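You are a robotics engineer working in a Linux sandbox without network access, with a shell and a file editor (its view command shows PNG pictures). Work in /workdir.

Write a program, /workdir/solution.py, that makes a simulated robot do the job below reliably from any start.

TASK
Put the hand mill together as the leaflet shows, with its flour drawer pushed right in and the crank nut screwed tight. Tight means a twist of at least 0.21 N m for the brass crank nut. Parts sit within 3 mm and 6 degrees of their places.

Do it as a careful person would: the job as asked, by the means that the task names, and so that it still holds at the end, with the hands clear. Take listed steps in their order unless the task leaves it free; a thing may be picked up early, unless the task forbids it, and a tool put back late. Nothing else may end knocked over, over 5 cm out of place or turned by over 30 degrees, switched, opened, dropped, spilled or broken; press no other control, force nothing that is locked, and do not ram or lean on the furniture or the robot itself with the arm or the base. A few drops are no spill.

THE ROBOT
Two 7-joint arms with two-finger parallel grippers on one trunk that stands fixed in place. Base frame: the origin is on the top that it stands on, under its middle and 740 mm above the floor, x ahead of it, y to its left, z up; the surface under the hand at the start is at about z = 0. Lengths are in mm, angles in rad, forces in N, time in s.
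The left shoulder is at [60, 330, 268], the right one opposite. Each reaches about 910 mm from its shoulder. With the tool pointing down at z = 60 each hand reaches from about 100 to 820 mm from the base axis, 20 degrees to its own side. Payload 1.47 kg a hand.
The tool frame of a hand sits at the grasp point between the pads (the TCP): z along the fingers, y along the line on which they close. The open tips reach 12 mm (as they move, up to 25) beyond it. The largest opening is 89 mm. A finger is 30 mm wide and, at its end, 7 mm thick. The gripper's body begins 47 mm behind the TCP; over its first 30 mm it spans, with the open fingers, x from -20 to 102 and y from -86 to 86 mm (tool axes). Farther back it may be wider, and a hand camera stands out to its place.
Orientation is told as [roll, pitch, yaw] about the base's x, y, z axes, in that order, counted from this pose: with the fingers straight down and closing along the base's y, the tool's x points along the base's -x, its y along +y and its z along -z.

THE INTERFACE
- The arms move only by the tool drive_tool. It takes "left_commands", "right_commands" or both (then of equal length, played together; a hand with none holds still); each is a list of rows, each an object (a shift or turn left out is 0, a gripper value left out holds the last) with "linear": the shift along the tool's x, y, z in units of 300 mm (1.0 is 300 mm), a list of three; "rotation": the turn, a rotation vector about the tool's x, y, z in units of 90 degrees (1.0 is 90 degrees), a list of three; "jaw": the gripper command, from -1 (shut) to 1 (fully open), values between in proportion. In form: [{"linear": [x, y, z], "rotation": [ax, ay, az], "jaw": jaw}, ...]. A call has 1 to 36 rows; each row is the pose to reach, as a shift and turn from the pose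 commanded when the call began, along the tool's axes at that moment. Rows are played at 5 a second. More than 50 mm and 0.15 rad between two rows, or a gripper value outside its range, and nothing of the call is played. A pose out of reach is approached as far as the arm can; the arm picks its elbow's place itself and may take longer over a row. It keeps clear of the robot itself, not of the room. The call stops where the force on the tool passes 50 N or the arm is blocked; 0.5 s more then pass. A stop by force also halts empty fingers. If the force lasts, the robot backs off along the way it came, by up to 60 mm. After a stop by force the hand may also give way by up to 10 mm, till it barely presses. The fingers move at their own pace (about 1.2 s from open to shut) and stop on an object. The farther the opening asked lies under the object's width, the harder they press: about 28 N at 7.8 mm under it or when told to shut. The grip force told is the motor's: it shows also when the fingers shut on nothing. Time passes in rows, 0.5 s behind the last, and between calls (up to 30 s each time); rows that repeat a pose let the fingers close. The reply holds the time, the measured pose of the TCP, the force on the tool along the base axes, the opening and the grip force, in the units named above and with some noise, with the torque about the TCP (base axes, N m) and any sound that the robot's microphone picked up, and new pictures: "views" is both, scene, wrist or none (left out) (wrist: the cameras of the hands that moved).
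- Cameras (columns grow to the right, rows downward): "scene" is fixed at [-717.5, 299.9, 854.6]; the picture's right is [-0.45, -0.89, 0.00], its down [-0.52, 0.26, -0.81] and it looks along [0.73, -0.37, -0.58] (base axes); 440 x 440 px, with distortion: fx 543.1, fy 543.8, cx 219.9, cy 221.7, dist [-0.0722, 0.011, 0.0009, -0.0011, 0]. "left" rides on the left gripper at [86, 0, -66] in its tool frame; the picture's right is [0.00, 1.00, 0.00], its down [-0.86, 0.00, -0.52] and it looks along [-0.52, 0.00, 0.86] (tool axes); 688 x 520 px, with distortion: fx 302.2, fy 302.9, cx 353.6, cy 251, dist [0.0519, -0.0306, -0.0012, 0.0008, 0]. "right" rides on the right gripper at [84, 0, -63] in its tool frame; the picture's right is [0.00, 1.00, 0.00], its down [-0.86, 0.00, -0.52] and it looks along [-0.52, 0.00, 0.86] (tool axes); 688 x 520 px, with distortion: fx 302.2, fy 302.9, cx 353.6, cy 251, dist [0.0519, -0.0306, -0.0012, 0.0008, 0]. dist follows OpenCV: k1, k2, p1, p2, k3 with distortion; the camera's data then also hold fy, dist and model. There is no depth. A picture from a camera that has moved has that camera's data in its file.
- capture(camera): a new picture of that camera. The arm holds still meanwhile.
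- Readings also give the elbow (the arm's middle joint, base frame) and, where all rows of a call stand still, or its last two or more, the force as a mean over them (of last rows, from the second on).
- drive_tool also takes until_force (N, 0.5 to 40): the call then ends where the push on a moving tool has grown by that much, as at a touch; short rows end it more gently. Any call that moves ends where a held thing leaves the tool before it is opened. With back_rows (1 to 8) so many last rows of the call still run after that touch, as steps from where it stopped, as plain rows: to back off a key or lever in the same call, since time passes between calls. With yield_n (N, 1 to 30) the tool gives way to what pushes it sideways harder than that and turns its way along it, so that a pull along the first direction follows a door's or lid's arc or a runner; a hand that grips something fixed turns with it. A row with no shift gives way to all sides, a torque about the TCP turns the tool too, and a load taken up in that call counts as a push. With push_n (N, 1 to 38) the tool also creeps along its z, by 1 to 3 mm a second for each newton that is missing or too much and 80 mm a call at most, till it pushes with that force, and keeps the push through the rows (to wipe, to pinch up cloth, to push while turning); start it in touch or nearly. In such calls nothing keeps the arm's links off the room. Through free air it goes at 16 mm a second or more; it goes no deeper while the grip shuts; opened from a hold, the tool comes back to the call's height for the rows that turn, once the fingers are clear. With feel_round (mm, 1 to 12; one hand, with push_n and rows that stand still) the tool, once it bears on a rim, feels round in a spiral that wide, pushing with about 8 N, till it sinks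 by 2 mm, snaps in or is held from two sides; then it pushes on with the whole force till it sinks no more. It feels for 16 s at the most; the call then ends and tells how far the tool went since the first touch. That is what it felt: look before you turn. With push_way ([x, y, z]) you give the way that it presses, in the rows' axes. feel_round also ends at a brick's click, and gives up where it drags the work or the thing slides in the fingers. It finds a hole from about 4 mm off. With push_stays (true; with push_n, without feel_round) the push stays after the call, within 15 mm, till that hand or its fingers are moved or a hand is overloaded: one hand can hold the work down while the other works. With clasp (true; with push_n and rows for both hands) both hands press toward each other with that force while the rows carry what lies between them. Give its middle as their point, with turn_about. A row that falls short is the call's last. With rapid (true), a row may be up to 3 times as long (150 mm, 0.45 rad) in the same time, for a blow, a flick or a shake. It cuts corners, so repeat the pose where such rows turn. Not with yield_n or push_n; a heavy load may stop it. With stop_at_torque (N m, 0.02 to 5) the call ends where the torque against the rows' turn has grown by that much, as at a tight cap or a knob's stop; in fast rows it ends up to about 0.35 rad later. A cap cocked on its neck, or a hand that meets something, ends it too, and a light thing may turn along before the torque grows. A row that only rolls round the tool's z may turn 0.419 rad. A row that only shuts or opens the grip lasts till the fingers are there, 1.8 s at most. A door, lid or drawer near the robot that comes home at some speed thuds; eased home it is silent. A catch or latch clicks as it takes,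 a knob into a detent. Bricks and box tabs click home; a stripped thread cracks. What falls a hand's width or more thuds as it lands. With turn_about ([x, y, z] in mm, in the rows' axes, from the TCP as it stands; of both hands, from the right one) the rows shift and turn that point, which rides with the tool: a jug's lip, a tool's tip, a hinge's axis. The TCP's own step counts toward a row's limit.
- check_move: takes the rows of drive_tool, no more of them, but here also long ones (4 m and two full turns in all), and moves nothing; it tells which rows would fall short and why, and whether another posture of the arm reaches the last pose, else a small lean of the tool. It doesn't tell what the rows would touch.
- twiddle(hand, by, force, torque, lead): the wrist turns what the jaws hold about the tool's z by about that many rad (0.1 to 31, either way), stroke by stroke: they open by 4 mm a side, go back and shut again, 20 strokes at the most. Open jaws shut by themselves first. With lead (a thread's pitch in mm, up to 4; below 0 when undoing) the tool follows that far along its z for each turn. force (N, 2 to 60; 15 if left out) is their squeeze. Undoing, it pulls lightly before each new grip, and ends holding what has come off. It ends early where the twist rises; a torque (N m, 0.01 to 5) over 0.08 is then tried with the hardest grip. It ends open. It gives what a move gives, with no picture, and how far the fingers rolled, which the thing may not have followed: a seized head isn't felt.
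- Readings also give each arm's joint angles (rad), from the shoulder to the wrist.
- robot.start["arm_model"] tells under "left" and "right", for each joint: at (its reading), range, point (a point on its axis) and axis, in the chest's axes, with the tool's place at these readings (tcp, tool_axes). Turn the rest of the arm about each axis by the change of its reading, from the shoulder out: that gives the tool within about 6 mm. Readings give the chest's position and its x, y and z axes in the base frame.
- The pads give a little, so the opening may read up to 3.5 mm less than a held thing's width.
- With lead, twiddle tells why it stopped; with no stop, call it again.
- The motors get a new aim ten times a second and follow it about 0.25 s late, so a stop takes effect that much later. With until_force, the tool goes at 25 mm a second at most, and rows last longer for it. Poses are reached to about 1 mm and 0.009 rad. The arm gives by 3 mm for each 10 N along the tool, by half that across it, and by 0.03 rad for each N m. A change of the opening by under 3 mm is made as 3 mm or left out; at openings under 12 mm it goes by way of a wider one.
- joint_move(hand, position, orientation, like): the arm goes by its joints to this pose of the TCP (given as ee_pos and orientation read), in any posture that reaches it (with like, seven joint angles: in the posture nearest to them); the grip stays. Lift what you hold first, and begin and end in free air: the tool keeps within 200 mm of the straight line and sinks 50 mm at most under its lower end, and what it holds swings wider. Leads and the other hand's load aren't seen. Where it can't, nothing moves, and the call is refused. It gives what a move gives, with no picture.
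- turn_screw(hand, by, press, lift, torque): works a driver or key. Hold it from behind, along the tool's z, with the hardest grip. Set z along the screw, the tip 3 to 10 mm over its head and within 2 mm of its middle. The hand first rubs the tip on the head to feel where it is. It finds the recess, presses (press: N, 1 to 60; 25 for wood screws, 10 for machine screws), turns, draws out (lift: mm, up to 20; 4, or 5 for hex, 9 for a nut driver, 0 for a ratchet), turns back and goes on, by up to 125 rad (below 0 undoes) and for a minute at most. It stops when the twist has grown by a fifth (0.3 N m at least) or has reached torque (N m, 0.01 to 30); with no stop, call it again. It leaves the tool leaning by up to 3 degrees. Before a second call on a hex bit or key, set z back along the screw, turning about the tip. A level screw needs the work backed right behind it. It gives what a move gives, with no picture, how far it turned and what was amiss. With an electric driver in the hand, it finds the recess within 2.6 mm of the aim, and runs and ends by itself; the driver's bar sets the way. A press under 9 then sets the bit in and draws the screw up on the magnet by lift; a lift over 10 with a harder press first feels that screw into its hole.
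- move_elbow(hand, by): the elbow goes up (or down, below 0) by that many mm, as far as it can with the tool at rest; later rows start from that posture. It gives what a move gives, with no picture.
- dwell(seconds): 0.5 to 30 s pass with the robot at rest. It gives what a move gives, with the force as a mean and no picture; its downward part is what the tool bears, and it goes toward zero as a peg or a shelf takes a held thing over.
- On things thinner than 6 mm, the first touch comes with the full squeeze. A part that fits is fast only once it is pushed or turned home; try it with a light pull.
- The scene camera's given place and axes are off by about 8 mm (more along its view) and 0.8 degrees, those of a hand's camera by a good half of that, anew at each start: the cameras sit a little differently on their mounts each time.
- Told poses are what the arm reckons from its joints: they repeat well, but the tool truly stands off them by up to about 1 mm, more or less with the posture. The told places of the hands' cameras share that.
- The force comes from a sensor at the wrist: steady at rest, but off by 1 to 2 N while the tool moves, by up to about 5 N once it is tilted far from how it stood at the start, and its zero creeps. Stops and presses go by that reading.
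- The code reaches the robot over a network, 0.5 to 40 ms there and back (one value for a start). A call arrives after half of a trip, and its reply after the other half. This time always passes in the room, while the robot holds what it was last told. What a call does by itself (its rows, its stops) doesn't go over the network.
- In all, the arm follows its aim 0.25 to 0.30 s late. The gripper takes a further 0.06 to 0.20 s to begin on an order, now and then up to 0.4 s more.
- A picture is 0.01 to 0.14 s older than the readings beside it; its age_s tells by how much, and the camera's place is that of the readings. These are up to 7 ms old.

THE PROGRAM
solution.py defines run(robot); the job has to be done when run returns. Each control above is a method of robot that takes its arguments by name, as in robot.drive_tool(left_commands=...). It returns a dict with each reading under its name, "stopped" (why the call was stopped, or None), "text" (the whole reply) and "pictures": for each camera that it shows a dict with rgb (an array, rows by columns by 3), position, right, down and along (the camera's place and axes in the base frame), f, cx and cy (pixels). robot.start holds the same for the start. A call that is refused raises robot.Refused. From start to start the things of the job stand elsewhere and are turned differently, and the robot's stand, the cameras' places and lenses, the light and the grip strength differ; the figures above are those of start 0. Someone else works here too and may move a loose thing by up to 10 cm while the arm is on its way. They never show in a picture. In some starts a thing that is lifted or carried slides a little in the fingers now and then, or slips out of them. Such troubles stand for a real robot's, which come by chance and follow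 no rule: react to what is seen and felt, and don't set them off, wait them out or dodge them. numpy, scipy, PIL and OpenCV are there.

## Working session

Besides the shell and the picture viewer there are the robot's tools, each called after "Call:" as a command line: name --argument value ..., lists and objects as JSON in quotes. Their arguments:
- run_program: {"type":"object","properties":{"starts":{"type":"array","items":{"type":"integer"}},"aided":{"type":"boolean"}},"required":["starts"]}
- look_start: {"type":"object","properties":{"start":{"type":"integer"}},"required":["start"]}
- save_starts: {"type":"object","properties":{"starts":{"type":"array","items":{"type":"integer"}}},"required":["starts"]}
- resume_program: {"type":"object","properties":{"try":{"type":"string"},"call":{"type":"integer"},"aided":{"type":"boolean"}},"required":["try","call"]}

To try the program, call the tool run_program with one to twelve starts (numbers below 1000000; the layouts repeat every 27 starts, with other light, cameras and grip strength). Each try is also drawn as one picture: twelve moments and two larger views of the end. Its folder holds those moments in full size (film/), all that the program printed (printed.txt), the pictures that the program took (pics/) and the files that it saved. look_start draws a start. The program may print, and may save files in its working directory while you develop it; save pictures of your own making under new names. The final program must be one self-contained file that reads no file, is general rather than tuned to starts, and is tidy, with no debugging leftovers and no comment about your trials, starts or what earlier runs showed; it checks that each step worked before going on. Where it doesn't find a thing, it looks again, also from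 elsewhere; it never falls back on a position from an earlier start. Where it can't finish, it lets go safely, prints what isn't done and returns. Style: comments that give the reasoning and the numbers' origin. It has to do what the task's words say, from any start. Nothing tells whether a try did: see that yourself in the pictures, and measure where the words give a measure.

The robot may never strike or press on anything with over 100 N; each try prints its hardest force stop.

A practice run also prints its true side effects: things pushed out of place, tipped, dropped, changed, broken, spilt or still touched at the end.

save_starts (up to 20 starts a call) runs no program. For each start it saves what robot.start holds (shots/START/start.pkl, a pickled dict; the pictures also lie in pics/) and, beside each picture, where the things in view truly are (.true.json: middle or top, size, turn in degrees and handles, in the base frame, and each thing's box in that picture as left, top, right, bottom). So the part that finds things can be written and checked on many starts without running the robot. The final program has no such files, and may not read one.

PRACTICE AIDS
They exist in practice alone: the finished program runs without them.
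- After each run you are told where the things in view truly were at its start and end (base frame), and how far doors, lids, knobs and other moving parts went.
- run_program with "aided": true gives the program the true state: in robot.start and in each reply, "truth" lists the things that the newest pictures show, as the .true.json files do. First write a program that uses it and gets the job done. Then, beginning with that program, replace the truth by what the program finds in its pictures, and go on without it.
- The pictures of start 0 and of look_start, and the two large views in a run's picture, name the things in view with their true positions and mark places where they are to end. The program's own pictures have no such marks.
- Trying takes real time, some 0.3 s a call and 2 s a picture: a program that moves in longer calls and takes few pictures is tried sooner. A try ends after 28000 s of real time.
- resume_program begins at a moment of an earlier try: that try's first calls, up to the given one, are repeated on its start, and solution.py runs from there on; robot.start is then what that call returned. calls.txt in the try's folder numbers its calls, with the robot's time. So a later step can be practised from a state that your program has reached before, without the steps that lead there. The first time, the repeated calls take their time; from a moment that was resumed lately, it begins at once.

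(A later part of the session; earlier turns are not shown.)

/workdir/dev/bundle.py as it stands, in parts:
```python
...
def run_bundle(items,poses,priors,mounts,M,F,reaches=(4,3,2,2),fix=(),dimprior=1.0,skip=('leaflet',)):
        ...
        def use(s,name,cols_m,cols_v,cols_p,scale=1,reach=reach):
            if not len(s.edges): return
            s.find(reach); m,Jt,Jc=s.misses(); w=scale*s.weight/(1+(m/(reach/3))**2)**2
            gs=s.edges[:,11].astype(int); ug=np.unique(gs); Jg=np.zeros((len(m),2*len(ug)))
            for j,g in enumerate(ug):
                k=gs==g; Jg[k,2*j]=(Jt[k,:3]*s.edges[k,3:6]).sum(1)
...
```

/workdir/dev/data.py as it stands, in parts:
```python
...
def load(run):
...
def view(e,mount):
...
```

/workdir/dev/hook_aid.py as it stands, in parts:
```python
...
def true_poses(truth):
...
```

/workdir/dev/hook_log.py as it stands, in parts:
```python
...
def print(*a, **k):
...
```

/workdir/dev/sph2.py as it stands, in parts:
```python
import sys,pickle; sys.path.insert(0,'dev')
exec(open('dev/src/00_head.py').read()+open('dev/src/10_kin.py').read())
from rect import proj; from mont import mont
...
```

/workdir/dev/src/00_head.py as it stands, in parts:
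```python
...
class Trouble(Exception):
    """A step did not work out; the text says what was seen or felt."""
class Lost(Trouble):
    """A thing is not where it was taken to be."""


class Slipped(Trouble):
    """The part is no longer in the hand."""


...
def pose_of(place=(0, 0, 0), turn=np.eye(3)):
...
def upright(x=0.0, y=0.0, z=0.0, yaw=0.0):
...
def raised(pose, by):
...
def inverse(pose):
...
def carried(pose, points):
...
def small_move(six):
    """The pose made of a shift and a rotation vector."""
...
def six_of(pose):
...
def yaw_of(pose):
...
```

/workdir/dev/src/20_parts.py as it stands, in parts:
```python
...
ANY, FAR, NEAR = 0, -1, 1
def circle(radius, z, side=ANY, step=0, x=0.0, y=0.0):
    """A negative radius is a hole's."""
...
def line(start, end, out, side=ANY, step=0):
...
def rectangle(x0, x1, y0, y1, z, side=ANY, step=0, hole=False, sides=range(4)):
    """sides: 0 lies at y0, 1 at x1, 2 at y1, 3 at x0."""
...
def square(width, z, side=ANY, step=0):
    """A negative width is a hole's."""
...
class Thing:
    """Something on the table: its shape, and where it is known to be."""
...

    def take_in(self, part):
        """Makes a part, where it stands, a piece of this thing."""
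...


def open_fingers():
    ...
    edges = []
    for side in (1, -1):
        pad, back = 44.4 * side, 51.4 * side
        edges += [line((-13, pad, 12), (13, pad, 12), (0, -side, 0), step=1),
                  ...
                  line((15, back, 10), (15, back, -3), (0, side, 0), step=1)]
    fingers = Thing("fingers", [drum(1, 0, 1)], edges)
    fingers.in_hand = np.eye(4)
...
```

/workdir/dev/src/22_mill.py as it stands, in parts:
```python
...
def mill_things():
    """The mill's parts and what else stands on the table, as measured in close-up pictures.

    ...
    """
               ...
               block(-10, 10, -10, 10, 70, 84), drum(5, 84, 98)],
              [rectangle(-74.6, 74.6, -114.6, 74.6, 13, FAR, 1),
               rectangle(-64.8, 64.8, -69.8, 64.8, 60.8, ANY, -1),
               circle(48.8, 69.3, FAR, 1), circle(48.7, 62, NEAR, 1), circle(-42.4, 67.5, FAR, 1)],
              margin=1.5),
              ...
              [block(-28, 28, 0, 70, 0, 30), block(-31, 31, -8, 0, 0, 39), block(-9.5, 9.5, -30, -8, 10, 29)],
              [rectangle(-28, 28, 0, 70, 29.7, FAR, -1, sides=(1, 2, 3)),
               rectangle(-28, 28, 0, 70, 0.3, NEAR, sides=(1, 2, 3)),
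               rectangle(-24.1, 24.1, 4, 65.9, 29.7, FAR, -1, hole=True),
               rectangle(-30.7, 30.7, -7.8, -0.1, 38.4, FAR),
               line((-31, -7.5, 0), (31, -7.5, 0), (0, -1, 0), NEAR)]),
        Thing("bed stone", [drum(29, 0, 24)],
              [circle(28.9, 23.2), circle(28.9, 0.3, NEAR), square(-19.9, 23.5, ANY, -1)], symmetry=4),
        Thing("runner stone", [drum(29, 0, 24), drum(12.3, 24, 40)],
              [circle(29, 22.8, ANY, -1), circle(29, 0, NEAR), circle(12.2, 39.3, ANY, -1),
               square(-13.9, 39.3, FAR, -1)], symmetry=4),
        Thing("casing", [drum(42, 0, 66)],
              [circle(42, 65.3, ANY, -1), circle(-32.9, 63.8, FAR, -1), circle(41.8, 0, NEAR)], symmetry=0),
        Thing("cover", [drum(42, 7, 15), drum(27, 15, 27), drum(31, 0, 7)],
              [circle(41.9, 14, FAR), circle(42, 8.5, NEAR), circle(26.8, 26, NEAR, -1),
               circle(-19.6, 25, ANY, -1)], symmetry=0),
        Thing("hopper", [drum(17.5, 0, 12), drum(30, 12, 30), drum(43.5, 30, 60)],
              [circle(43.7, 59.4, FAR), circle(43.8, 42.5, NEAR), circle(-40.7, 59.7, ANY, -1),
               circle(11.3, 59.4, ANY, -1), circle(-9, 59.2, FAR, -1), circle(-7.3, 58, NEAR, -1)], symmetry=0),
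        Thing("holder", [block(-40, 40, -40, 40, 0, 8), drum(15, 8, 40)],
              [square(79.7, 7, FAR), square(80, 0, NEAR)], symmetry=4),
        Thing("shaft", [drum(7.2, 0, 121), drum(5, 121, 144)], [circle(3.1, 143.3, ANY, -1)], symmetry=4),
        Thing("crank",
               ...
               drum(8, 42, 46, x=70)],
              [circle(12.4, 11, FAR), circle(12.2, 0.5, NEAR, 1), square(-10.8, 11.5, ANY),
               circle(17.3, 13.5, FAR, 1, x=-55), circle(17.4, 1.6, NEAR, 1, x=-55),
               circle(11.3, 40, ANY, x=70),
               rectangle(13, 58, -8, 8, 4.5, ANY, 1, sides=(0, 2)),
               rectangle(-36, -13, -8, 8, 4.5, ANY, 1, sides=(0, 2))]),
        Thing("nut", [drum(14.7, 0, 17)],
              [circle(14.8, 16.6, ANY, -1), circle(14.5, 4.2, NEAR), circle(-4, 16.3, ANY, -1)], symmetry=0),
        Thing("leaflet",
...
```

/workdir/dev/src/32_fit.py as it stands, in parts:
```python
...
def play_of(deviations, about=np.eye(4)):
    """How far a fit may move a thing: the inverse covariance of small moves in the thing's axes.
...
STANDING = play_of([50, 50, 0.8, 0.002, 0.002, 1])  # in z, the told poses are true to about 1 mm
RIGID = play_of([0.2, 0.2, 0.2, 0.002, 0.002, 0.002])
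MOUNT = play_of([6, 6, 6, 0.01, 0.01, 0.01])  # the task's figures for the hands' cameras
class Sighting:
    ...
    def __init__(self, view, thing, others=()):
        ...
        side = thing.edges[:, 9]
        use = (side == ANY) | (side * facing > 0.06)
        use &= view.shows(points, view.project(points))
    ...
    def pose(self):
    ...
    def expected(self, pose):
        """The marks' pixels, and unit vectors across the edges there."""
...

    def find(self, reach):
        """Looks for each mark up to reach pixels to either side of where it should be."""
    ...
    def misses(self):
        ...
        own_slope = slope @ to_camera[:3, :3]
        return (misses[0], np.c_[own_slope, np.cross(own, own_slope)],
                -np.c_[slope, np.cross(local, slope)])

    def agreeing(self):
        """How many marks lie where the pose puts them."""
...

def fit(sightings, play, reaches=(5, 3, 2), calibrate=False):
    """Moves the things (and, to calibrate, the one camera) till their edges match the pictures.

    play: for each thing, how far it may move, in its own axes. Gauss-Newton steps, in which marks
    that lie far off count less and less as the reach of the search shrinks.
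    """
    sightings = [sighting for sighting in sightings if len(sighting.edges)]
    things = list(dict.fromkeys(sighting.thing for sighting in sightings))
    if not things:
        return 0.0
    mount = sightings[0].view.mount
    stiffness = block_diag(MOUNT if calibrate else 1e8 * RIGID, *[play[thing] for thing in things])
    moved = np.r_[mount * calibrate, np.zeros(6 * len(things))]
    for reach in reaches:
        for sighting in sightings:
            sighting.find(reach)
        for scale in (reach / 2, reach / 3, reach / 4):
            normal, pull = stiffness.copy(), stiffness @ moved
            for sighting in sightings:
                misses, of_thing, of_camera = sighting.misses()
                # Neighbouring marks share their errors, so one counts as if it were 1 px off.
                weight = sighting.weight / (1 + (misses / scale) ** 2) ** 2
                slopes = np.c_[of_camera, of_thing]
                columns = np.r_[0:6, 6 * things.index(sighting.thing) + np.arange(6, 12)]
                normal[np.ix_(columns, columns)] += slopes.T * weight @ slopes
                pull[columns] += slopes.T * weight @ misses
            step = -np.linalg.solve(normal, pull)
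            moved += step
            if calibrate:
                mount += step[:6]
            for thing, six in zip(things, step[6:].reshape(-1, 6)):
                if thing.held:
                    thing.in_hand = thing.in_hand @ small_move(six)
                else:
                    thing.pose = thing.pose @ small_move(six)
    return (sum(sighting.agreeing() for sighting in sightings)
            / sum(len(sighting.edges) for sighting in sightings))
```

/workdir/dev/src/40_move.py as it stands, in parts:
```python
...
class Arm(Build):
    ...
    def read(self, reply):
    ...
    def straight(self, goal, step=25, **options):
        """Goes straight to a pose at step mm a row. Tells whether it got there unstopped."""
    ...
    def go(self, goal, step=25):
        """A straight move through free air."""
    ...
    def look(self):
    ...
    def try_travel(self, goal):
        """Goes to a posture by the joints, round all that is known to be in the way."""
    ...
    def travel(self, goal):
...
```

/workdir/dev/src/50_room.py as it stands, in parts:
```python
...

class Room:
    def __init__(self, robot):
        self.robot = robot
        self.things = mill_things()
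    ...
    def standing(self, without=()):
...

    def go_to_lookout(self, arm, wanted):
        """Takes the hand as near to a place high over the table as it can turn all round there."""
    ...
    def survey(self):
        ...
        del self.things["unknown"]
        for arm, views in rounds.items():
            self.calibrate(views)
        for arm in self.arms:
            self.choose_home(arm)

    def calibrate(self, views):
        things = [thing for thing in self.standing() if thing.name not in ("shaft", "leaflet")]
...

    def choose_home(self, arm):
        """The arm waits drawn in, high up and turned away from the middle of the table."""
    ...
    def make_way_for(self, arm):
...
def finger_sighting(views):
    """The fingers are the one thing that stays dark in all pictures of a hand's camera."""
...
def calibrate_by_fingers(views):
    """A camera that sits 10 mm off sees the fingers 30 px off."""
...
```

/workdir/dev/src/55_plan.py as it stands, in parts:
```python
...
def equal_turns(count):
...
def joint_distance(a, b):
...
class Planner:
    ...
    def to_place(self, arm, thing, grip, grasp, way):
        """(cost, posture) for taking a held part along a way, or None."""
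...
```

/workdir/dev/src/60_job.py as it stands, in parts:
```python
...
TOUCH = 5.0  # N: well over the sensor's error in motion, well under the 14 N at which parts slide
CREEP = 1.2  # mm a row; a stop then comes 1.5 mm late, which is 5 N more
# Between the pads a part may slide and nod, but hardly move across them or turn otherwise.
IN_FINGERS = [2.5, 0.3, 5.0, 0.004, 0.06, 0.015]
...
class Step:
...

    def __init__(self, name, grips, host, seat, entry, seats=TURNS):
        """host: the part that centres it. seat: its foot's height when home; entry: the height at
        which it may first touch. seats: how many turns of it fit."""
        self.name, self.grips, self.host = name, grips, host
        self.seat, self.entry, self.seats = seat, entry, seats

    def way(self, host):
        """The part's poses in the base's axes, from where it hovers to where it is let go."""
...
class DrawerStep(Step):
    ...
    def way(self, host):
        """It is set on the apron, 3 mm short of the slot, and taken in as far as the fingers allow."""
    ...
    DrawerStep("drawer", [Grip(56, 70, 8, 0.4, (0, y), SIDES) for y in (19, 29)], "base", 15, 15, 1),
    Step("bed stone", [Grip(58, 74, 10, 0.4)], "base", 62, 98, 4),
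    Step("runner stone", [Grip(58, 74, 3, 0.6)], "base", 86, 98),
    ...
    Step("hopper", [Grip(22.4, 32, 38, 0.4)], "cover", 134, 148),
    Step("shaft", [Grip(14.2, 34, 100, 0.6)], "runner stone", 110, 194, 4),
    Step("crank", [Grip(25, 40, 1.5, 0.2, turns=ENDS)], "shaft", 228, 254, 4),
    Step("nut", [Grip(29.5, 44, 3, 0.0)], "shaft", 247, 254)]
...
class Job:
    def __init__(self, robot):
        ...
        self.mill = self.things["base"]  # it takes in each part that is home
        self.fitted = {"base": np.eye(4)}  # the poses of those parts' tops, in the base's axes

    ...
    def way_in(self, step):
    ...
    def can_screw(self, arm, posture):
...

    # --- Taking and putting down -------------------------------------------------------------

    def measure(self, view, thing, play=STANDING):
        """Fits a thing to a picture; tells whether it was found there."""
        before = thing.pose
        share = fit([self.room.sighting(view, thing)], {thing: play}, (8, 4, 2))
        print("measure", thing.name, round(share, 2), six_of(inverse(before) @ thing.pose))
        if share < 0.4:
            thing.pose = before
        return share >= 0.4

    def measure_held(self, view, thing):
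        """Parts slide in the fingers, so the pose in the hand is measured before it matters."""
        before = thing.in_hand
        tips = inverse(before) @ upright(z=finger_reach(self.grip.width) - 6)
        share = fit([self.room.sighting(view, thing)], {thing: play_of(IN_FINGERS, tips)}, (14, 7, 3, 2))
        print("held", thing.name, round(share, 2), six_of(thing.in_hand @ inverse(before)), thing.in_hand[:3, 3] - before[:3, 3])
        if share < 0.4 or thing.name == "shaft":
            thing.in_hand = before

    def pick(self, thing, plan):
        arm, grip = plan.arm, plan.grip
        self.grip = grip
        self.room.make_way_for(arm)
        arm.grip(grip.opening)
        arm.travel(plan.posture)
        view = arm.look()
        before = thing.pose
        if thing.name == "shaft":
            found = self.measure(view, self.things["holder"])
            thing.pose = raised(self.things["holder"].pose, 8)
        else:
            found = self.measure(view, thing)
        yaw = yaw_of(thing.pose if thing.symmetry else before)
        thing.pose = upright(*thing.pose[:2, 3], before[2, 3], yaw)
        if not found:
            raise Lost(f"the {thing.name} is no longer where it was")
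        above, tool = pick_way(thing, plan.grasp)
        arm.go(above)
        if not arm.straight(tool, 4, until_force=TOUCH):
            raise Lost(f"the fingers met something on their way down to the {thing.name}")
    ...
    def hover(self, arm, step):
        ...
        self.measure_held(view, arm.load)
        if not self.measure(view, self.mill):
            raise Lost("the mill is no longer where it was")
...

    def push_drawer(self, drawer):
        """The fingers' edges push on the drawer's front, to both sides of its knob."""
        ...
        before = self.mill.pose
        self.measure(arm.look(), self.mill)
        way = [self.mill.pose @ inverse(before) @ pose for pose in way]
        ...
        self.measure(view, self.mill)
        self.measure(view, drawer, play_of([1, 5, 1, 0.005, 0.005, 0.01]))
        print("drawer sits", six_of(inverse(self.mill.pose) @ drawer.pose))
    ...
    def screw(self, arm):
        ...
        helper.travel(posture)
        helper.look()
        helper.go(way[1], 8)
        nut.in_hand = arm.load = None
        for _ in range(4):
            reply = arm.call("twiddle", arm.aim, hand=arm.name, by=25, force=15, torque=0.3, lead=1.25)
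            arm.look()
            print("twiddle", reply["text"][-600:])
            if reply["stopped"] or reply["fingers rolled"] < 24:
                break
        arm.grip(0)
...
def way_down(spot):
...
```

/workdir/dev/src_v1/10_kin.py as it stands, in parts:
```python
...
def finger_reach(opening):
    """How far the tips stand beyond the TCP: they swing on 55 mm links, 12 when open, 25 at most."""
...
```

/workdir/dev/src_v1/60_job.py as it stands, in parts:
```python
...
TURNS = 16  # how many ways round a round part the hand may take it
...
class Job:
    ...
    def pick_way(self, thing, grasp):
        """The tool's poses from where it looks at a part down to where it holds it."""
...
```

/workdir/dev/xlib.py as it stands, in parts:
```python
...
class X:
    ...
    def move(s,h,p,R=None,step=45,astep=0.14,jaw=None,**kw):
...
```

```bash
cd /workdir/dev; cp -r src src_v2; python3 - <<'E'
s=open('src/22_mill.py').read()
for a,b in [("74.6, 13, FAR","74.6, 13.2, FAR"),("64.8, 60.8, ANY","64.8, 61, ANY"),("circle(48.8, 69.3, FAR, 1), circle(48.7, 62, NEAR, 1), circle(-42.4, 67.5","circle(48.8, 69.4, FAR, 1), circle(48.9, 62.2, NEAR, 1), circle(-42.4, 67.4"),
("rectangle(-28, 28, 0, 70, 29.7","rectangle(-27.9, 27.9, 0, 69.9, 30.2"),("rectangle(-28, 28, 0, 70, 0.3","rectangle(-27.5, 27.5, 0, 69.5, 0"),("rectangle(-24.1, 24.1, 4, 65.9, 29.7","rectangle(-24.2, 24.2, 3.9, 66, 30.5"),("-0.1, 38.4","-0.1, 38.6"),
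("circle(28.9, 23.2), circle(28.9, 0.3, NEAR), square(-19.9, 23.5","circle(28.9, 23.3), circle(28.9, 0, NEAR), square(-19.9, 23.8"),
("circle(29, 22.8, ANY, -1), circle(29, 0, NEAR), circle(12.2, 39.3","circle(29, 22.9, ANY, -1), circle(28.9, 0, NEAR), circle(12.1, 39.5"),("square(-13.9, 39.3","square(-14, 39.5"),
("circle(42, 65.3, ANY, -1), circle(-32.9, 63.8, FAR, -1), circle(41.8, 0","circle(42, 65.5, ANY, -1), circle(-32.9, 63.9, FAR, -1), circle(41.7, 0"),
("circle(41.9, 14, FAR), circle(42, 8.5, NEAR), circle(26.8, 26,","circle(41.9, 14.3, FAR), circle(41.8, 6.9, NEAR), circle(26.7, 26.1,"),("circle(-19.6, 25,","circle(-19.6, 25.3,"),
("circle(43.7, 59.4, FAR), circle(43.8, 42.5, NEAR), circle(-40.7, 59.7","circle(43.6, 59.7, FAR), circle(43.7, 42.5, NEAR), circle(-40.5, 59.6"),
("circle(11.3, 59.4, ANY, -1), circle(-9, 59.2, FAR, -1), circle(-7.3, 58,","circle(11.4, 59.5, ANY, -1), circle(-9.2, 59.9, FAR, -1), circle(-7.3, 57.7,"),
("square(79.7, 7, FAR), square(80, 0, NEAR)","square(79.7, 7.1, FAR), square(80, 0.4, NEAR)"),("circle(3.1, 143.3","circle(3, 143.4"),
("circle(12.4, 11, FAR), circle(12.2, 0.5, NEAR, 1), square(-10.8, 11.5, ANY)","circle(12.5, 11.1, FAR), circle(12.2, 0.2, NEAR, 1), square(-10.6, 11.8)"),
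("circle(17.3, 13.5, FAR, 1, x=-55), circle(17.4, 1.6, NEAR","circle(17.8, 13.1, FAR, 1, x=-55), circle(16.4, 0.7, NEAR"),("circle(11.3, 40, ANY, x=70)","circle(11.1, 39.6, x=70)"),
("rectangle(13, 58, -8, 8, 4.5, ANY, 1, sides=(0, 2)),","rectangle(13, 58, -8, 8, 4.5, FAR, 1, sides=(0, 2)),\n               rectangle(13, 58, -8, 8, 0.3, NEAR, 1, sides=(0, 2)),"),
("rectangle(-36, -13, -8, 8, 4.5, ANY, 1","rectangle(-36, -13, -8, 8, 4.5, FAR, 1"),
("circle(14.8, 16.6, ANY, -1), circle(14.5, 4.2, NEAR), circle(-4, 16.3","circle(14.8, 16.8, ANY, -1), circle(14.6, 4.7, NEAR), circle(-4, 16.4")]:
    assert a in s,a; s=s.replace(a,b)
open('src/22_mill.py','w').write(s)
s=open('src/20_parts.py').read()
a=s.index("        pad, back = 44.4"); b=s.index('    fingers = Thing("fingers"')
s=s[:a]+'''        pad, back = 44.75 * side, 51.6 * side
        edges += [line((-13, pad, 11.65), (13, pad, 11.65), (0, -side, 0), step=1),
                  line((-15.2, pad, 10), (-15.2, pad, -26), (0, -side, 0), step=1),
                  line((14.5, 47 * side, 11.5), (14.5, back, 11.5), (0, 0, 1), step=1),
                  line((15.35, back, 10), (15.35, back, -3), (0, side, 0), step=1)]
'''+s[b:]
open('src/20_parts.py','w').write(s)
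s=open('src/32_fit.py').read()
s=s.replace("side * facing > 0.06","side * facing > 0.03")
s=s.replace('''    def find(self, reach):''','''    def strength(self, pose):
        """How clearly the picture would show the marks at a pose, from 0 to 1."""
        contrast = self.contrast(*self.expected(pose), np.array([-1.0, 0.0, 1.0]))
        return np.minimum(contrast.max(1) / 8, 1).sum() / max(len(self.edges), 1)

    def find(self, reach):''')
a=s.index("def fit(")
s=s[:a]+'''def fit(sightings, play, reaches=(5, 3, 2), calibrate=False):
    """Moves the things (and, to calibrate, the cameras) till their edges match the pictures, and
    tells the share of the marks that then agree.

    play: for each thing, how far it may move. Gauss-Newton steps, in which marks that lie far off
    count less and less as the reach of the search shrinks.
    """
    sightings = [sighting for sighting in sightings if len(sighting.edges)]
    if not sightings:
        return 0.0
    things = list(dict.fromkeys(sighting.thing for sighting in sightings))
    mounts = {id(sighting.view.mount): sighting.view.mount for sighting in sightings}
    columns_of = dict(zip(things + list(mounts), np.arange(6 * len(things) + 6 * len(mounts)).reshape(-1, 6)))
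    stiffness = block_diag(*[play[thing] for thing in things],
                           *[MOUNT if calibrate else 1e8 * RIGID] * len(mounts))
    moved = np.r_[np.zeros(6 * len(things)), np.concatenate(list(mounts.values())) * calibrate]
    for reach in reaches:
        for sighting in sightings:
            sighting.find(reach)
        for scale in (reach / 2, reach / 3, reach / 4):
            normal, pull = stiffness.copy(), stiffness @ moved
            for sighting in sightings:
                misses, slopes = sighting.misses()
                # Neighbouring marks share their errors, so one counts as if it were 1 px off.
                weight = sighting.weight / (1 + (misses / scale) ** 2) ** 2
                columns = np.r_[columns_of[sighting.thing], columns_of[id(sighting.view.mount)]]
                normal[np.ix_(columns, columns)] += slopes.T * weight @ slopes
                pull[columns] += slopes.T * weight @ misses
            step = -np.linalg.solve(normal, pull)
            moved += step
            for key, mount in mounts.items():
                mount += step[columns_of[key]] * calibrate
            for thing in things:
                thing.move(small_move(step[columns_of[thing]]))
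    return (sum(sighting.agreeing() for sighting in sightings)
            / sum(len(sighting.edges) for sighting in sightings))
'''
s=s.replace('''        return (misses[0], np.c_[own_slope, np.cross(own, own_slope)],
                -np.c_[slope, np.cross(local, slope)])''','''        return misses[0], np.c_[own_slope, np.cross(own, own_slope), -slope, -np.cross(local, slope)]''')
open('src/32_fit.py','w').write(s)
s=open('src/20_parts.py').read()
s=s.replace('''    def take_in(self''','''    def move(self, by):
        """by: a pose in the thing's own axes."""
        if self.held:
            self.in_hand = self.in_hand @ by
        else:
            self.pose = self.pose @ by

    def take_in(self''')
open('src/20_parts.py','w').write(s)
s=open('bundle.py').read()
s=s.replace("m,Jt,Jc=s.misses();","m,J_=s.misses(); Jt,Jc=J_[:,:6],J_[:,6:];")
open('bundle.py','w').write(s)
s=open('src/50_room.py').read()
s=s.replace('''        for arm, views in rounds.items():
            self.calibrate(views)
''','''        self.calibrate(rounds.values())
''')
a=s.index("    def calibrate(self, views):"); b=s.index("    def choose_home")
s=s[:a]+'''    def calibrate(self, rounds):
        """Fits both hands' cameras and all things to the pictures together."""
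        things = [thing for thing in self.standing() if thing.name not in ("shaft", "leaflet")]
        fingers = [finger_sighting(views) for views in rounds]
        play = {thing: STANDING for thing in things} | {each.thing: RIGID for each in fingers}
        for reaches in ((6, 4), (3, 2)):
            sightings = [self.sighting(view, thing) for view in self.overview for thing in things]
            fit(sightings + fingers, play, reaches, calibrate=True)
        for thing in things:
            thing.pose = upright(*thing.pose[:2, 3], 0, yaw_of(thing.pose))

'''+s[b:]
open('src/50_room.py','w').write(s)
E
python3 bundle.py | grep -E "^(crank|fing|reach 2|cover|drawer|\()" | cut -c1-170
cat > t_cal.py <<'E'
from data import *
P,Mo,D=pickle.load(open('bundle.pkl','rb'))
class R(Room):
    def __init__(s): s.arms=[]
for r in ['011:16','012:2','012:5','012:9','014:10','014:16']:
    L=load(r); room=R(); room.things=mill_things(); ms={a:np.zeros(6) for a in('left','right')}
    rounds={a:[view(e,ms[a]) for e in L[:8] if e['arm']==a] for a in ms}
    for vs in rounds.values(): calibrate_by_fingers(vs)
    TP=true_poses(list(L[7]['all_truth'].values())); rng=np.random.default_rng(0)
    for n,p in TP.items(): room.things[n].pose=p@upright(*rng.normal(0,2,2),0,rng.normal(0,.03))
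    room.overview=sum(rounds.values(),[]); m0={a:m.copy() for a,m in ms.items()}
    t=time.time(); room.calibrate(rounds.values()); t=time.time()-t
    for a in ms:
        cam=next(e['camera'] for e in L if e['arm']==a); pts=np.array([[0,0,20.],[0,0,100],[60,40,120]])
        def err(m):
            true=cam@small_move(Mo[(r,a)]); est=cam@small_move(m); d=carried(inverse(true),pts)@est[:3,:3].T
            return est[:3,3,None].T+d*((pts[:,2]-est[2,3])/d[:,2])[:,None]-pts
        print(r,a,(ms[a]-Mo[(r,a)])*[1,1,1,1e3,1e3,1e3],'err',err(ms[a])[:,:2].ravel(),'| fingers only',np.abs(err(m0[a])).max().round(1))
    print('   things',np.array([np.hypot(*(room.things[n].pose-p)[:2,3]) for n,p in TP.items() if n not in('leaflet','shaft')]).round(1),round(t,1))
E
python3 t_cal.py
```

```text
reach 2 n 83847 ok 0.911 med 0.226
reach 2 n 84136 ok 0.91 med 0.224
drawer  g0 at [27.88  4.37 30.17] out [1 0 0] s-1-1 d [-0.02 -0.03] ± [0.02 0.08] n=1460 ok=0.93 med=0.19
drawer  g1 at [27.23  4.34 -0.43] out [1 0 0] s+1+0 d [-0.27 -0.43] ± [0.26 0.35] n=122 ok=0.91 med=0.28
drawer  g2 at [-20.48   3.9   30.54] out [0 1 0] s-1-1 d [0.   0.04] ± [0.05 0.16] n=570 ok=0.98 med=0.14
drawer  g3 at [-26.61  -7.86  38.46] out [ 0 -1  0] s-1+0 d [ 0.06 -0.14] ± [0.02 0.09] n=1993 ok=0.87 med=0.30
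drawer  g4 at [-26.87  -7.48   0.08] out [ 0 -1  0] s+1+0 d [-0.02  0.08] ± [0.09 0.18] n=334 ok=0.72 med=0.27
cover   g0 at [41.89  0.   14.25] out [1 0 0] s-1+0 d [-0.01 -0.05] ± [0.02 0.09] n=1720 ok=0.98 med=0.15
cover   g1 at [41.77  0.    6.8 ] out [1 0 0] s+1+0 d [-0.03 -0.1 ] ± [0.03 0.09] n=1890 ok=0.79 med=0.35
cover   g2 at [26.72  0.   26.11] out [1 0 0] s+1-1 d [0.02 0.01] ± [0.03 0.09] n=1330 ok=0.97 med=0.23
cover   g3 at [19.59  0.   25.24] out [-1  0  0] s+0-1 d [ 0.01 -0.06] ± [0.01 0.08] n=1714 ok=0.90 med=0.28
crank   g0 at [12.46  0.   11.14] out [1 0 0] s-1+0 d [-0.04  0.04] ± [0.04 0.1 ] n=772 ok=0.84 med=0.33
crank   g1 at [12.17  0.    0.16] out [1 0 0] s+1+1 d [-0.03 -0.04] ± [0.07 0.12] n=326 ok=0.91 med=0.19
crank   g2 at [-3.53 -5.28 11.79] out [0 1 0] s+0+0 d [ 0.02 -0.01] ± [0.02 0.08] n=1180 ok=0.87 med=0.25
crank   g3 at [-37.18   0.    13.14] out [1 0 0] s-1+1 d [0.02 0.04] ± [0.04 0.11] n=686 ok=0.83 med=0.26
crank   g4 at [-39.2    0.     0.17] out [1 0 0] s+1+1 d [-0.6  -0.53] ± [0.24 0.17] n=228 ok=0.81 med=0.22
crank   g5 at [81.02  0.   39.38] out [1 0 0] s+0+0 d [-0.08 -0.22] ± [0.02 0.09] n=1034 ok=0.76 med=0.46
crank   g6 at [16.75 -7.94  4.78] out [ 0 -1  0] s-1+1 d [-0.06  0.28] ± [0.03 0.11] n=616 ok=0.83 med=0.23
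crank   g7 at [16.75 -8.01  0.56] out [ 0 -1  0] s+1+1 d [0.01 0.26] ± [0.07 0.13] n=426 ok=0.90 med=0.16
crank   g8 at [-33.12  -7.91   4.94] out [ 0 -1  0] s-1+1 d [-0.09  0.44] ± [0.03 0.1 ] n=481 ok=0.83 med=0.24
fingers g0 at [-10.11  44.96  11.54] out [ 0 -1  0] s+0+1 d [-0.21 -0.11] ± [0.23 0.41] n=96 ok=0.78 med=0.46
fingers g1 at [-15.15  44.95   6.73] out [ 0 -1  0] s+0+1 d [-0.2   0.05] ± [0.19 0.43] n=120 ok=0.92 med=0.29
fingers g2 at [14.52 47.92 11.41] out [0 0 1] s+0+1 d [-0.09  0.02] ± [0.35 0.32] n=48 ok=0.92 med=0.25
fingers g3 at [15.5  51.81  8.14] out [0 1 0] s+0+1 d [0.21 0.15] ± [0.26 0.36] n=72 ok=0.75 med=0.44
fingers g4 at [-10.11 -44.47  11.46] out [0 1 0] s+0+1 d [ 0.28 -0.19] ± [0.21 0.37] n=96 ok=0.84 med=0.27
fingers g5 at [-15.77 -44.73   6.73] out [0 1 0] s+0+1 d [ 0.02 -0.57] ± [0.18 0.4 ] n=120 ok=0.92 med=0.18
fingers g6 at [ 14.57 -47.92  11.45] out [0 0 1] s+0+1 d [-0.05  0.07] ± [0.35 0.32] n=48 ok=0.83 med=0.64
fingers g7 at [ 15.43 -51.28   8.14] out [ 0 -1  0] s+0+1 d [-0.32  0.08] ± [0.26 0.34] n=72 ok=0.83 med=0.34
('011:16', 'right') [ 1.85  2.23  0.2  -5.36 -2.47 12.48] change [ 0.36 -0.09 -0.58 -0.13 -2.63  3.72]
('011:16', 'left') [ 0.31 -0.11  1.43 -7.35 -0.35 -3.99] change [-0.52  0.48 -0.87  0.67  1.7  -3.58]
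('012:2', 'right') [-1.    3.96 -5.57 -2.35 -7.92 -6.43] change [-0.44  0.05 -1.06 -0.27  1.04 -1.29]
('012:2', 'left') [ -1.1   -2.44 -10.41   2.38   6.83   0.36] change [-0.09  0.14  0.13  1.05  2.93  0.1 ]
('012:5', 'right') [ -4.92  -0.86  -0.16   1.62   3.48 -15.98] change [-1.4   0.04 -0.69 -0.1   5.29 -7.81]
('012:5', 'left') [ 0.97 -4.58  2.62 -2.97  2.42 12.71] change [ 0.55 -0.13  0.02 -1.61 -1.49  1.97]
('012:9', 'right') [-1.17  0.53 -8.02  2.58  9.75  6.69] change [-0.73  0.11 -0.28 -1.05  2.45  0.38]
('012:9', 'left') [-4.35  3.26  1.6  -3.25  3.81 -1.92] change [-0.21 -0.02 -0.52 -0.75  0.77 -3.19]
('014:10', 'right') [-1.03  4.48 -0.68  2.64  8.26 -3.71] change [-0.35  0.7  -0.95  1.21  1.63 -1.83]
('014:10', 'left') [ 1.13  4.53  6.66  0.84  3.99 -6.1 ] change [-0.39  0.3  -1.02  0.28  1.27 -2.92]
('014:16', 'right') [ 1.82  2.14  0.14 -5.78 -1.96 12.75] change [ 0.   -0.05 -0.84 -0.88 -0.38  1.18]
('014:16', 'left') [ 0.27 -0.03  1.61 -7.34 -0.5  -4.  ] change [-0.22  0.4  -0.71  0.15  0.71 -2.67]
011:16 left [ 0.51 -0.1   0.34 -0.24 -1.01  1.66] err [ 0.22  0.35  0.04  0.35 -0.17  0.39] | fingers only 0.8
011:16 right [ 0.29  0.01  0.1  -0.5  -0.91  1.62] err [-0.06  0.14 -0.12  0.14 -0.22  0.24] | fingers only 0.4
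   things [0.6 0.6 1.2 1.3 0.1 0.5 0.7 1.1 0.7 1.7] 0.4
012:2 left [ 0.53  0.04  0.43  0.25 -0.93  1.18] err [ 0.13  0.37 -0.02  0.35 -0.21  0.36] | fingers only 0.5
012:2 right [ 0.51  0.35  0.06  0.3  -1.05  0.97] err [-0.4   0.35 -0.33  0.32 -0.35  0.41] | fingers only 0.5
   things [1.  1.2 1.2 0.8 1.2 0.6 1.3 0.7 1.9 1.8] 0.4
012:5 left [ 0.55 -0.13  0.32 -0.54 -1.35  1.98] err [ 0.22  0.34  0.02  0.32 -0.19  0.39] | fingers only 0.4
012:5 right [ 0.72  0.07  0.39 -0.17 -1.72  2.43] err [ 0.01  0.42 -0.15  0.41 -0.38  0.52] | fingers only 1.4
   things [2.  0.6 1.8 2.1 1.2 1.1 0.8 1.3 0.4] 0.3
012:9 left [ 0.09  0.54  0.49  0.79  0.77 -0.06] err [-0.45  0.17 -0.49  0.22 -0.54  0.18] | fingers only 0.2
012:9 right [ 0.63  0.14 -0.26  0.65 -2.2  -0.43] err [-0.15  0.37  0.    0.2   0.08  0.24] | fingers only 0.8
   things [2.2 1.9 3.1 1.7 0.8 1.9 1.6 0.9 2.4 2.2] 0.4
014:10 left [ 0.31  0.19  0.03 -0.32 -0.79  2.07] err [-0.29  0.17 -0.27  0.2  -0.33  0.36] | fingers only 0.5
014:10 right [ 0.66 -0.52  0.61 -1.3  -2.96  3.46] err [ 0.66  0.21  0.25  0.15 -0.19  0.24] | fingers only 1.3
   things [0.9 2.5 3.2 2.4 1.3 2.  2.1 1.5 3.2 1.8] 0.3
014:16 left [ 0.24 -0.25  0.14 -0.44 -0.43  1.79] err [0.32 0.14 0.18 0.18 0.02 0.25] | fingers only 0.9
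014:16 right [ 0.37  0.04  0.15  0.1  -1.41  1.32] err [ 0.01  0.17 -0.03  0.13 -0.15  0.2 ] | fingers only 0.5
   things [0.5 0.6 1.2 1.3 0.1 0.5 0.8 1.1 0.6 1.8] 0.3
```

```bash
cd /workdir/dev; python3 - <<'E'
s=open('src/22_mill.py').read()
for a,b in [("circle(16.4, 0.7, NEAR","circle(16, 0.2, NEAR"),("circle(11.1, 39.6","circle(11, 39.4"),("-8, 8, 4.5, FAR","-8, 8, 4.8, FAR"),("-8, 8, 0.3, NEAR","-8, 8, 0.5, NEAR")]:
    assert a in s,a; s=s.replace(a,b)
open('src/22_mill.py','w').write(s)

s=open('src/50_room.py').read()
s=s.replace('''    def go_to_lookout(''','''    def measure(self, view, thing, play=STANDING, trials=(np.eye(4),)):
        """Fits a thing to a picture, beginning at the best of some trial moves in its own axes.
        Tells whether it was found; if not, it stays where it was taken to be."""
        before = thing.pose, thing.in_hand
        sighting = self.sighting(view, thing)
        share = 0.0
        if len(sighting.edges) >= 8:
            thing.move(max(trials, key=lambda trial: sighting.strength(sighting.pose @ trial)))
            fit([sighting], {thing: play}, (8, 4) if len(trials) == 1 else (3,))
            share = fit([self.sighting(view, thing)], {thing: play}, (3, 2))
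        print("measure", thing.name, "held" * thing.held, len(sighting.edges), round(share, 2), six_of(thing.in_hand @ inverse(before[1]) if thing.held else inverse(before[0]) @ thing.pose))
        if share < FOUND:
            thing.pose, thing.in_hand = before
        return share >= FOUND

    def go_to_lookout(''')
s=s.replace('''

class Room:''','''FOUND = 0.5  # of a thing that is there, 0.7 to 1 of the marks agree


class Room:''',1)
open('src/50_room.py','w').write(s)

s=open('src/60_job.py').read()
a=s.index("    # --- Taking and putting down")
s=s[:a]+'''    # --- Taking and putting down -------------------------------------------------------------

    def measure_held(self, arm, view):
        """Parts slide in the fingers, so the pose in the hand is measured before it matters."""
        thing = arm.load
        pads = inverse(thing.in_hand) @ upright(z=finger_reach(self.grip.width) - 6)
        # The shaft shows only its top, which tells nothing about a nod.
        play = play_of(IN_FINGERS if thing.name != "shaft" else [0.5, 0.3, 5, 0.003, 0.003, 0.003], pads)
        return self.room.measure(view, thing, play, [upright(z=-slide) for slide in np.arange(-5, 20, 0.5)])

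    def measure_mill(self, view):
        if not self.room.measure(view, self.mill):
            raise Lost("the mill is no longer where it was", self.mill)

    def pick(self, thing, plan):
        arm, grip = plan.arm, plan.grip
        self.grip = grip
        self.room.make_way_for(arm)
        arm.grip(grip.opening)
        arm.travel(plan.posture)
        view = arm.look()
        before = thing.pose
        # The shaft is a poor mark for the camera, but it stands square in its holder.
        mark = self.things["holder"] if thing.name == "shaft" else thing
        if not self.room.measure(view, mark):
            raise Lost(f"the {mark.name} is no longer where it was", mark)
        thing.pose = upright(*mark.pose[:2, 3], before[2, 3], yaw_of(mark.pose if thing.symmetry else before))
        above, tool = pick_way(thing, plan.grasp)
        arm.go(above)
        if not arm.straight(tool, 4, until_force=TOUCH):
            raise Lost(f"the fingers met something on their way down to the {thing.name}", mark)
        arm.grip(0)
        if abs(arm.opening - grip.width) > 3.5:
            arm.grip(grip.opening)
            raise Lost(f"the fingers did not close on the {thing.name}", mark)
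        # Closing centres the part between the pads.
        off = (inverse(arm.tool) @ tool)[:3, 3] * [1, 0, 1]
        thing.in_hand, arm.load = pose_of(off) @ inverse(plan.grasp), thing
        arm.go(above, 8)
        self.measure_held(arm, arm.look())

    def bring(self, arm, way, seats):
        """Takes the held part to the beginning of a way; tells how it is turned for that."""
        thing, options = arm.load, []
        for turned in equal_turns(seats):
            plan = self.planner.to_place(arm, thing, self.grip, inverse(thing.in_hand), [pose @ turned for pose in way])
            if plan:
                options.append((plan[0] + 0.5 * joint_distance(arm.q, plan[1]), plan[1], turned))
        for _, posture, turned in sorted(options, key=lambda option: option[0]):
            if (thing.name != "nut" or self.can_screw(arm, posture)) and arm.try_travel(posture):
                return turned
        raise Trouble(f"there is no free way for the {thing.name}")

    def let_go(self, arm, rise):
        thing = arm.load
        thing.pose = arm.tool @ thing.in_hand
        thing.in_hand = arm.load = None
        arm.grip(self.grip.release)
        arm.go(raised(arm.aim, rise), 12)

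    def put_down(self, arm, spot):
        thing = arm.load
        turned = self.bring(arm, way_down(spot), 1 if thing.symmetry == 1 else TURNS)
        self.measure_held(arm, arm.look())
        tool = spot @ turned @ inverse(thing.in_hand)
        arm.go(raised(tool, 12), 10)
        arm.straight(raised(tool, -6), CREEP, until_force=TOUCH)
        self.let_go(arm, 60)
        thing.pose = upright(*thing.pose[:2, 3], 0, yaw_of(thing.pose))

    # --- Fitting -----------------------------------------------------------------------------

    def take_in(self, thing):
        self.fitted[thing.name] = inverse(self.mill.pose) @ thing.pose @ upright(z=thing.height)
        self.mill.take_in(self.things.pop(thing.name))

    def measure_stud(self, view):
        """The shaft stands loose in its bush, so its threaded top is measured for itself."""
        shaft = self.shaft
        shaft.pose = self.mill.pose @ self.fitted["shaft"] @ upright(z=-shaft.height)
        shifts = np.arange(-4, 4.1, 1.0)
        if not self.room.measure(view, shaft, play_of([3, 3, 0.3, 1e-4, 1e-4, 1e-4]),
                                 [upright(x, y) for x in shifts for y in shifts]):
            return False
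        self.fitted["shaft"] = inverse(self.mill.pose) @ shaft.pose @ upright(z=shaft.height)
        return True

    def take_aim(self, arm, step, turned):
        """Measures the part and its place in one picture; gives the tool's way from there."""
        above = arm.aim
        for aside in (25, -25, 35) if step.name == "crank" else (0, 20, -20):
            # The crank's own bar hides the shaft from a camera straight over it.
            if aside:
                arm.go(above @ upright(y=aside))
            view = arm.look()
            self.measure_held(arm, view)
            self.measure_mill(view)
            if step.host != "shaft" or self.measure_stud(view):
                break
        return [pose @ turned @ inverse(arm.load.in_hand) for pose in self.way_in(step)]

    def lower(self, arm, step):
        """Lowers the part till it touches; tells by how much it then stays over its seat."""
        def short():
            return (arm.tool @ arm.load.in_hand)[2, 3] - self.mill.pose[2, 3] - step.seat

        arm.straight(raised(arm.aim, -short() - 4), CREEP, until_force=TOUCH)
        before = short()
        self.measure_held(arm, arm.look())
        print(step.name, "short", round(before, 1), round(short(), 1), arm.force)
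        return short()

    def feel_way(self, arm, step, short):
        """For a part that has caught on something: a square on its way in is turned to and fro,
        anything else feels round for its hole."""
        down = (arm.aim[:3, :3].T @ [0, 0, -1]).tolist()
        if short < step.square + 3:
            axis = upright(*(arm.aim @ arm.load.in_hand)[:3, 3])
            angles = 0.15 * np.sin(np.linspace(0, 2 * np.pi, 25)[1:])
            arm.play([axis @ upright(yaw=angle) @ inverse(axis) @ arm.aim for angle in angles], push_n=6, push_way=down)
        else:
            arm.play([arm.aim] * 4, push_n=9, push_way=down, feel_round=4)

    def lower_home(self, arm, step):
        """Brings the held part to its seat; where it catches, lifts it and takes aim anew."""
        turned = self.bring(arm, self.way_in(step), step.seats)
        for attempt in range(4):
            above, home = self.take_aim(arm, step, turned)
            arm.go(raised(home, step.entry - step.seat + 4), 8)
            short = self.lower(arm, step)
            if short > SEATED and (attempt or short < step.square + 3):
                self.feel_way(arm, step, short)
                short = self.lower(arm, step)
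            if short <= SEATED:
                return
            arm.go(raised(arm.aim, above[2, 3] - arm.aim[2, 3]), 6)
        raise Trouble(f"the {step.name} does not go in")

    def fit_part(self, arm, step):
        thing = arm.load
        self.lower_home(arm, step)
        if step.name == "nut":
            self.screw(arm)
            return
        self.let_go(arm, step.way(np.eye(4))[0][2, 3] - step.seat)
        view = arm.look()
        self.measure_mill(view)
        thing.pose = upright(*thing.pose[:2, 3], self.mill.pose[2, 3] + step.seat, yaw_of(thing.pose))
        self.room.measure(view, thing, play_of([2, 2, 0.3 if step.name == "shaft" else 3, 1e-3, 1e-3, 0.1]))
        print(step.name, "sits", six_of(inverse(self.mill.pose) @ thing.pose))
        if step.name != "crank":
            self.take_in(thing)

    def fit_drawer(self, arm, step):
        drawer = arm.load
        above, on_apron, inside = self.take_aim(arm, step, self.bring(arm, self.way_in(step), 1))
        arm.go(above)
        arm.go(raised(on_apron, 6), 8)
        arm.straight(raised(on_apron, -3), 0.8, until_force=3)
        print("apron", arm.tool[2, 3] - on_apron[2, 3])
        height = arm.tool[2, 3] + 0.7 - on_apron[2, 3]
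        arm.go(raised(on_apron, height))
        if not arm.straight(raised(inside, height), CREEP, until_force=TOUCH):
            raise Trouble("the drawer caught on its slot")
        self.let_go(arm, 60)
        self.push_drawer(drawer)

'''+s[s.index("    def push_drawer"):]
s=s.replace("self.measure(arm.look(), self.mill)","self.measure_mill(arm.look())").replace("self.measure(view, self.mill)","self.measure_mill(view)").replace("self.measure(view, drawer","self.room.measure(view, drawer")
s=s.replace("def __init__(self, name, grips, host, seat, entry, seats=TURNS):","def __init__(self, name, grips, host, seat, entry, seats=TURNS, square=-np.inf):")
s=s.replace('''seats: how many turns of it fit."""''','''seats: how many turns of it fit. square: how deep a square goes
        into its socket."""''')
s=s.replace("self.seat, self.entry, self.seats = seat, entry, seats","self.seat, self.entry, self.seats, self.square = seat, entry, seats, square")
s=s.replace('"base", 62, 98, 4)','"base", 62, 98, 4, 22)').replace('110, 194, 4)','110, 194, 4, 16)').replace('228, 254, 4)','228, 254, 4, 11)')
s=s.replace("# Between the pads","SEATED = 3.0  # a part that catches on a rim stays 7 mm high at least\n# Between the pads")
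s=s.replace('''        self.fitted = {''','''        self.shaft = self.things["shaft"]
        self.fitted = {''')
s=s.replace('''        nut.in_hand = arm.load = None
        for _ in range(4):''','''        nut.in_hand = arm.load = None
        helper.look()
        for _ in range(4):''')
s=s.replace('''            print("twiddle", reply["text"][-600:])
            if reply["stopped"] or reply["fingers rolled"] < 24:
                break''','''            helper.look()
            if reply["stopped"] or reply["fingers rolled"] < 24:
                break''')
open('src/60_job.py','w').write(s)
s=open('src/00_head.py').read()
s=s.replace('''    """A thing is not where it was taken to be."""
''','''    """A thing is not where it was taken to be."""

    def __init__(self, text, thing):
        super().__init__(text)
        self.thing = thing
''')
open('src/00_head.py','w').write(s)
E
./build.sh log aid; grep -n "twiddle" ../runs/012_start9/trace.txt ../runs/012_start9/printed.txt 2>/dev/null | cut -c1-700 | head
```

```text
1779 solution.py
```

Call:
run_program --starts '[16,9]' --aided true

```text
start 16: the program ran to its end; ended at 187 s after 115 calls; force stops 0; side effects: none; picture: runs/015_start16/film.png
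truly, at the start (base frame, mm): hand mill base middle [216.0, -122.0, 49.0], turned -162.0 degrees; flour drawer middle [247.0, 192.0, 20.0], turned 10.0 degrees; grey bed stone middle [384.0, -185.0, 12.0], turned 127.0 degrees; beige runner stone middle [373.0, -314.0, 20.0], turned -5.0 degrees; stone casing middle [457.0, 184.0, 33.0], turned -87.0 degrees; mill cover middle [449.0, 409.0, 14.0], turned 18.0 degrees; blue hopper middle [432.0, -42.0, 30.0], turned -58.0 degrees; drive shaft middle [483.0, -352.0, 80.0], turned -76.0 degrees; mill crank middle [601.0, 356.0, 23.0], turned 5.0 degrees; brass crank nut middle [508.0, -244.0, 9.0], turned 22.0 degrees; mill leaflet middle [652.0, 30.0, 133.0], turned -92.0 degrees; shaft holder middle [483.0, -352.0, 20.0], turned -76.0 degrees
truly, at the end (base frame, mm): hand mill base middle [216.0, -122.0, 49.0], turned -162.0 degrees; flour drawer middle [207.0, -94.0, 35.0], turned -162.0 degrees; grey bed stone middle [222.0, -142.0, 74.0], turned 109.0 degrees; beige runner stone middle [222.0, -142.0, 106.0], turned -26.0 degrees; stone casing middle [342.0, -49.0, 42.0], turned -61.0 degrees; mill cover middle [449.0, 409.0, 14.0], turned 18.0 degrees; blue hopper middle [431.0, -43.0, 30.0], turned -52.0 degrees; drive shaft middle [483.0, -352.0, 80.0], turned -76.0 degrees; mill crank middle [601.0, 356.0, 23.0], turned 5.0 degrees; brass crank nut middle [508.0, -244.0, 9.0], turned 22.0 degrees; mill leaflet middle [652.0, 30.0, 133.0], turned -92.0 degrees
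TROUBLE casing the part slipped out of the fingers
RuntimeError: tilted
cpu 5 calls 115 pics 30

start 9: the program ran to its end; ended at 518 s after 267 calls; force stops 0; side effects: none; picture: runs/015_start9/film.png
truly, at the start (base frame, mm): hand mill base middle [299.0, -250.0, 49.0], turned 135.0 degrees; flour drawer middle [198.0, -143.0, 20.0], turned -58.0 degrees; grey bed stone middle [566.0, -430.0, 12.0], turned 84.0 degrees; beige runner stone middle [458.0, -95.0, 20.0], turned 157.0 degrees; stone casing middle [320.0, 22.0, 33.0], turned -45.0 degrees; mill cover middle [117.0, -49.0, 14.0], turned 48.0 degrees; blue hopper middle [563.0, -215.0, 30.0], turned -41.0 degrees; drive shaft middle [743.0, -299.0, 80.0], turned -57.0 degrees; mill crank middle [304.0, 154.0, 23.0], turned 37.0 degrees; brass crank nut middle [710.0, -432.0, 9.0], turned -179.0 degrees; mill leaflet middle [628.0, 38.0, 133.0], turned -46.0 degrees; shaft holder middle [743.0, -299.0, 20.0], turned -57.0 degrees
truly, at the end (base frame, mm): hand mill base middle [299.0, -250.0, 49.0], turned 135.0 degrees; flour drawer middle [321.0, -229.0, 35.0], turned 135.0 degrees; beige runner stone middle [285.0, -263.0, 106.0], turned 109.0 degrees; stone casing middle [285.0, -263.0, 95.0], turned -138.0 degrees; mill cover middle [286.0, -263.0, 135.0], turned 26.0 degrees; blue hopper middle [286.0, -263.0, 164.0], turned -54.0 degrees; drive shaft middle [286.0, -263.0, 182.0], turned -74.0 degrees; mill crank middle [292.0, -261.0, 251.0], turned 16.0 degrees; brass crank nut middle [287.0, -263.0, 252.0], turned 155.0 degrees
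TROUBLE drawer the part slipped out of the fingers
TROUBLE runner stone the part slipped out of the fingers
cpu 15 calls 267 pics 72
```

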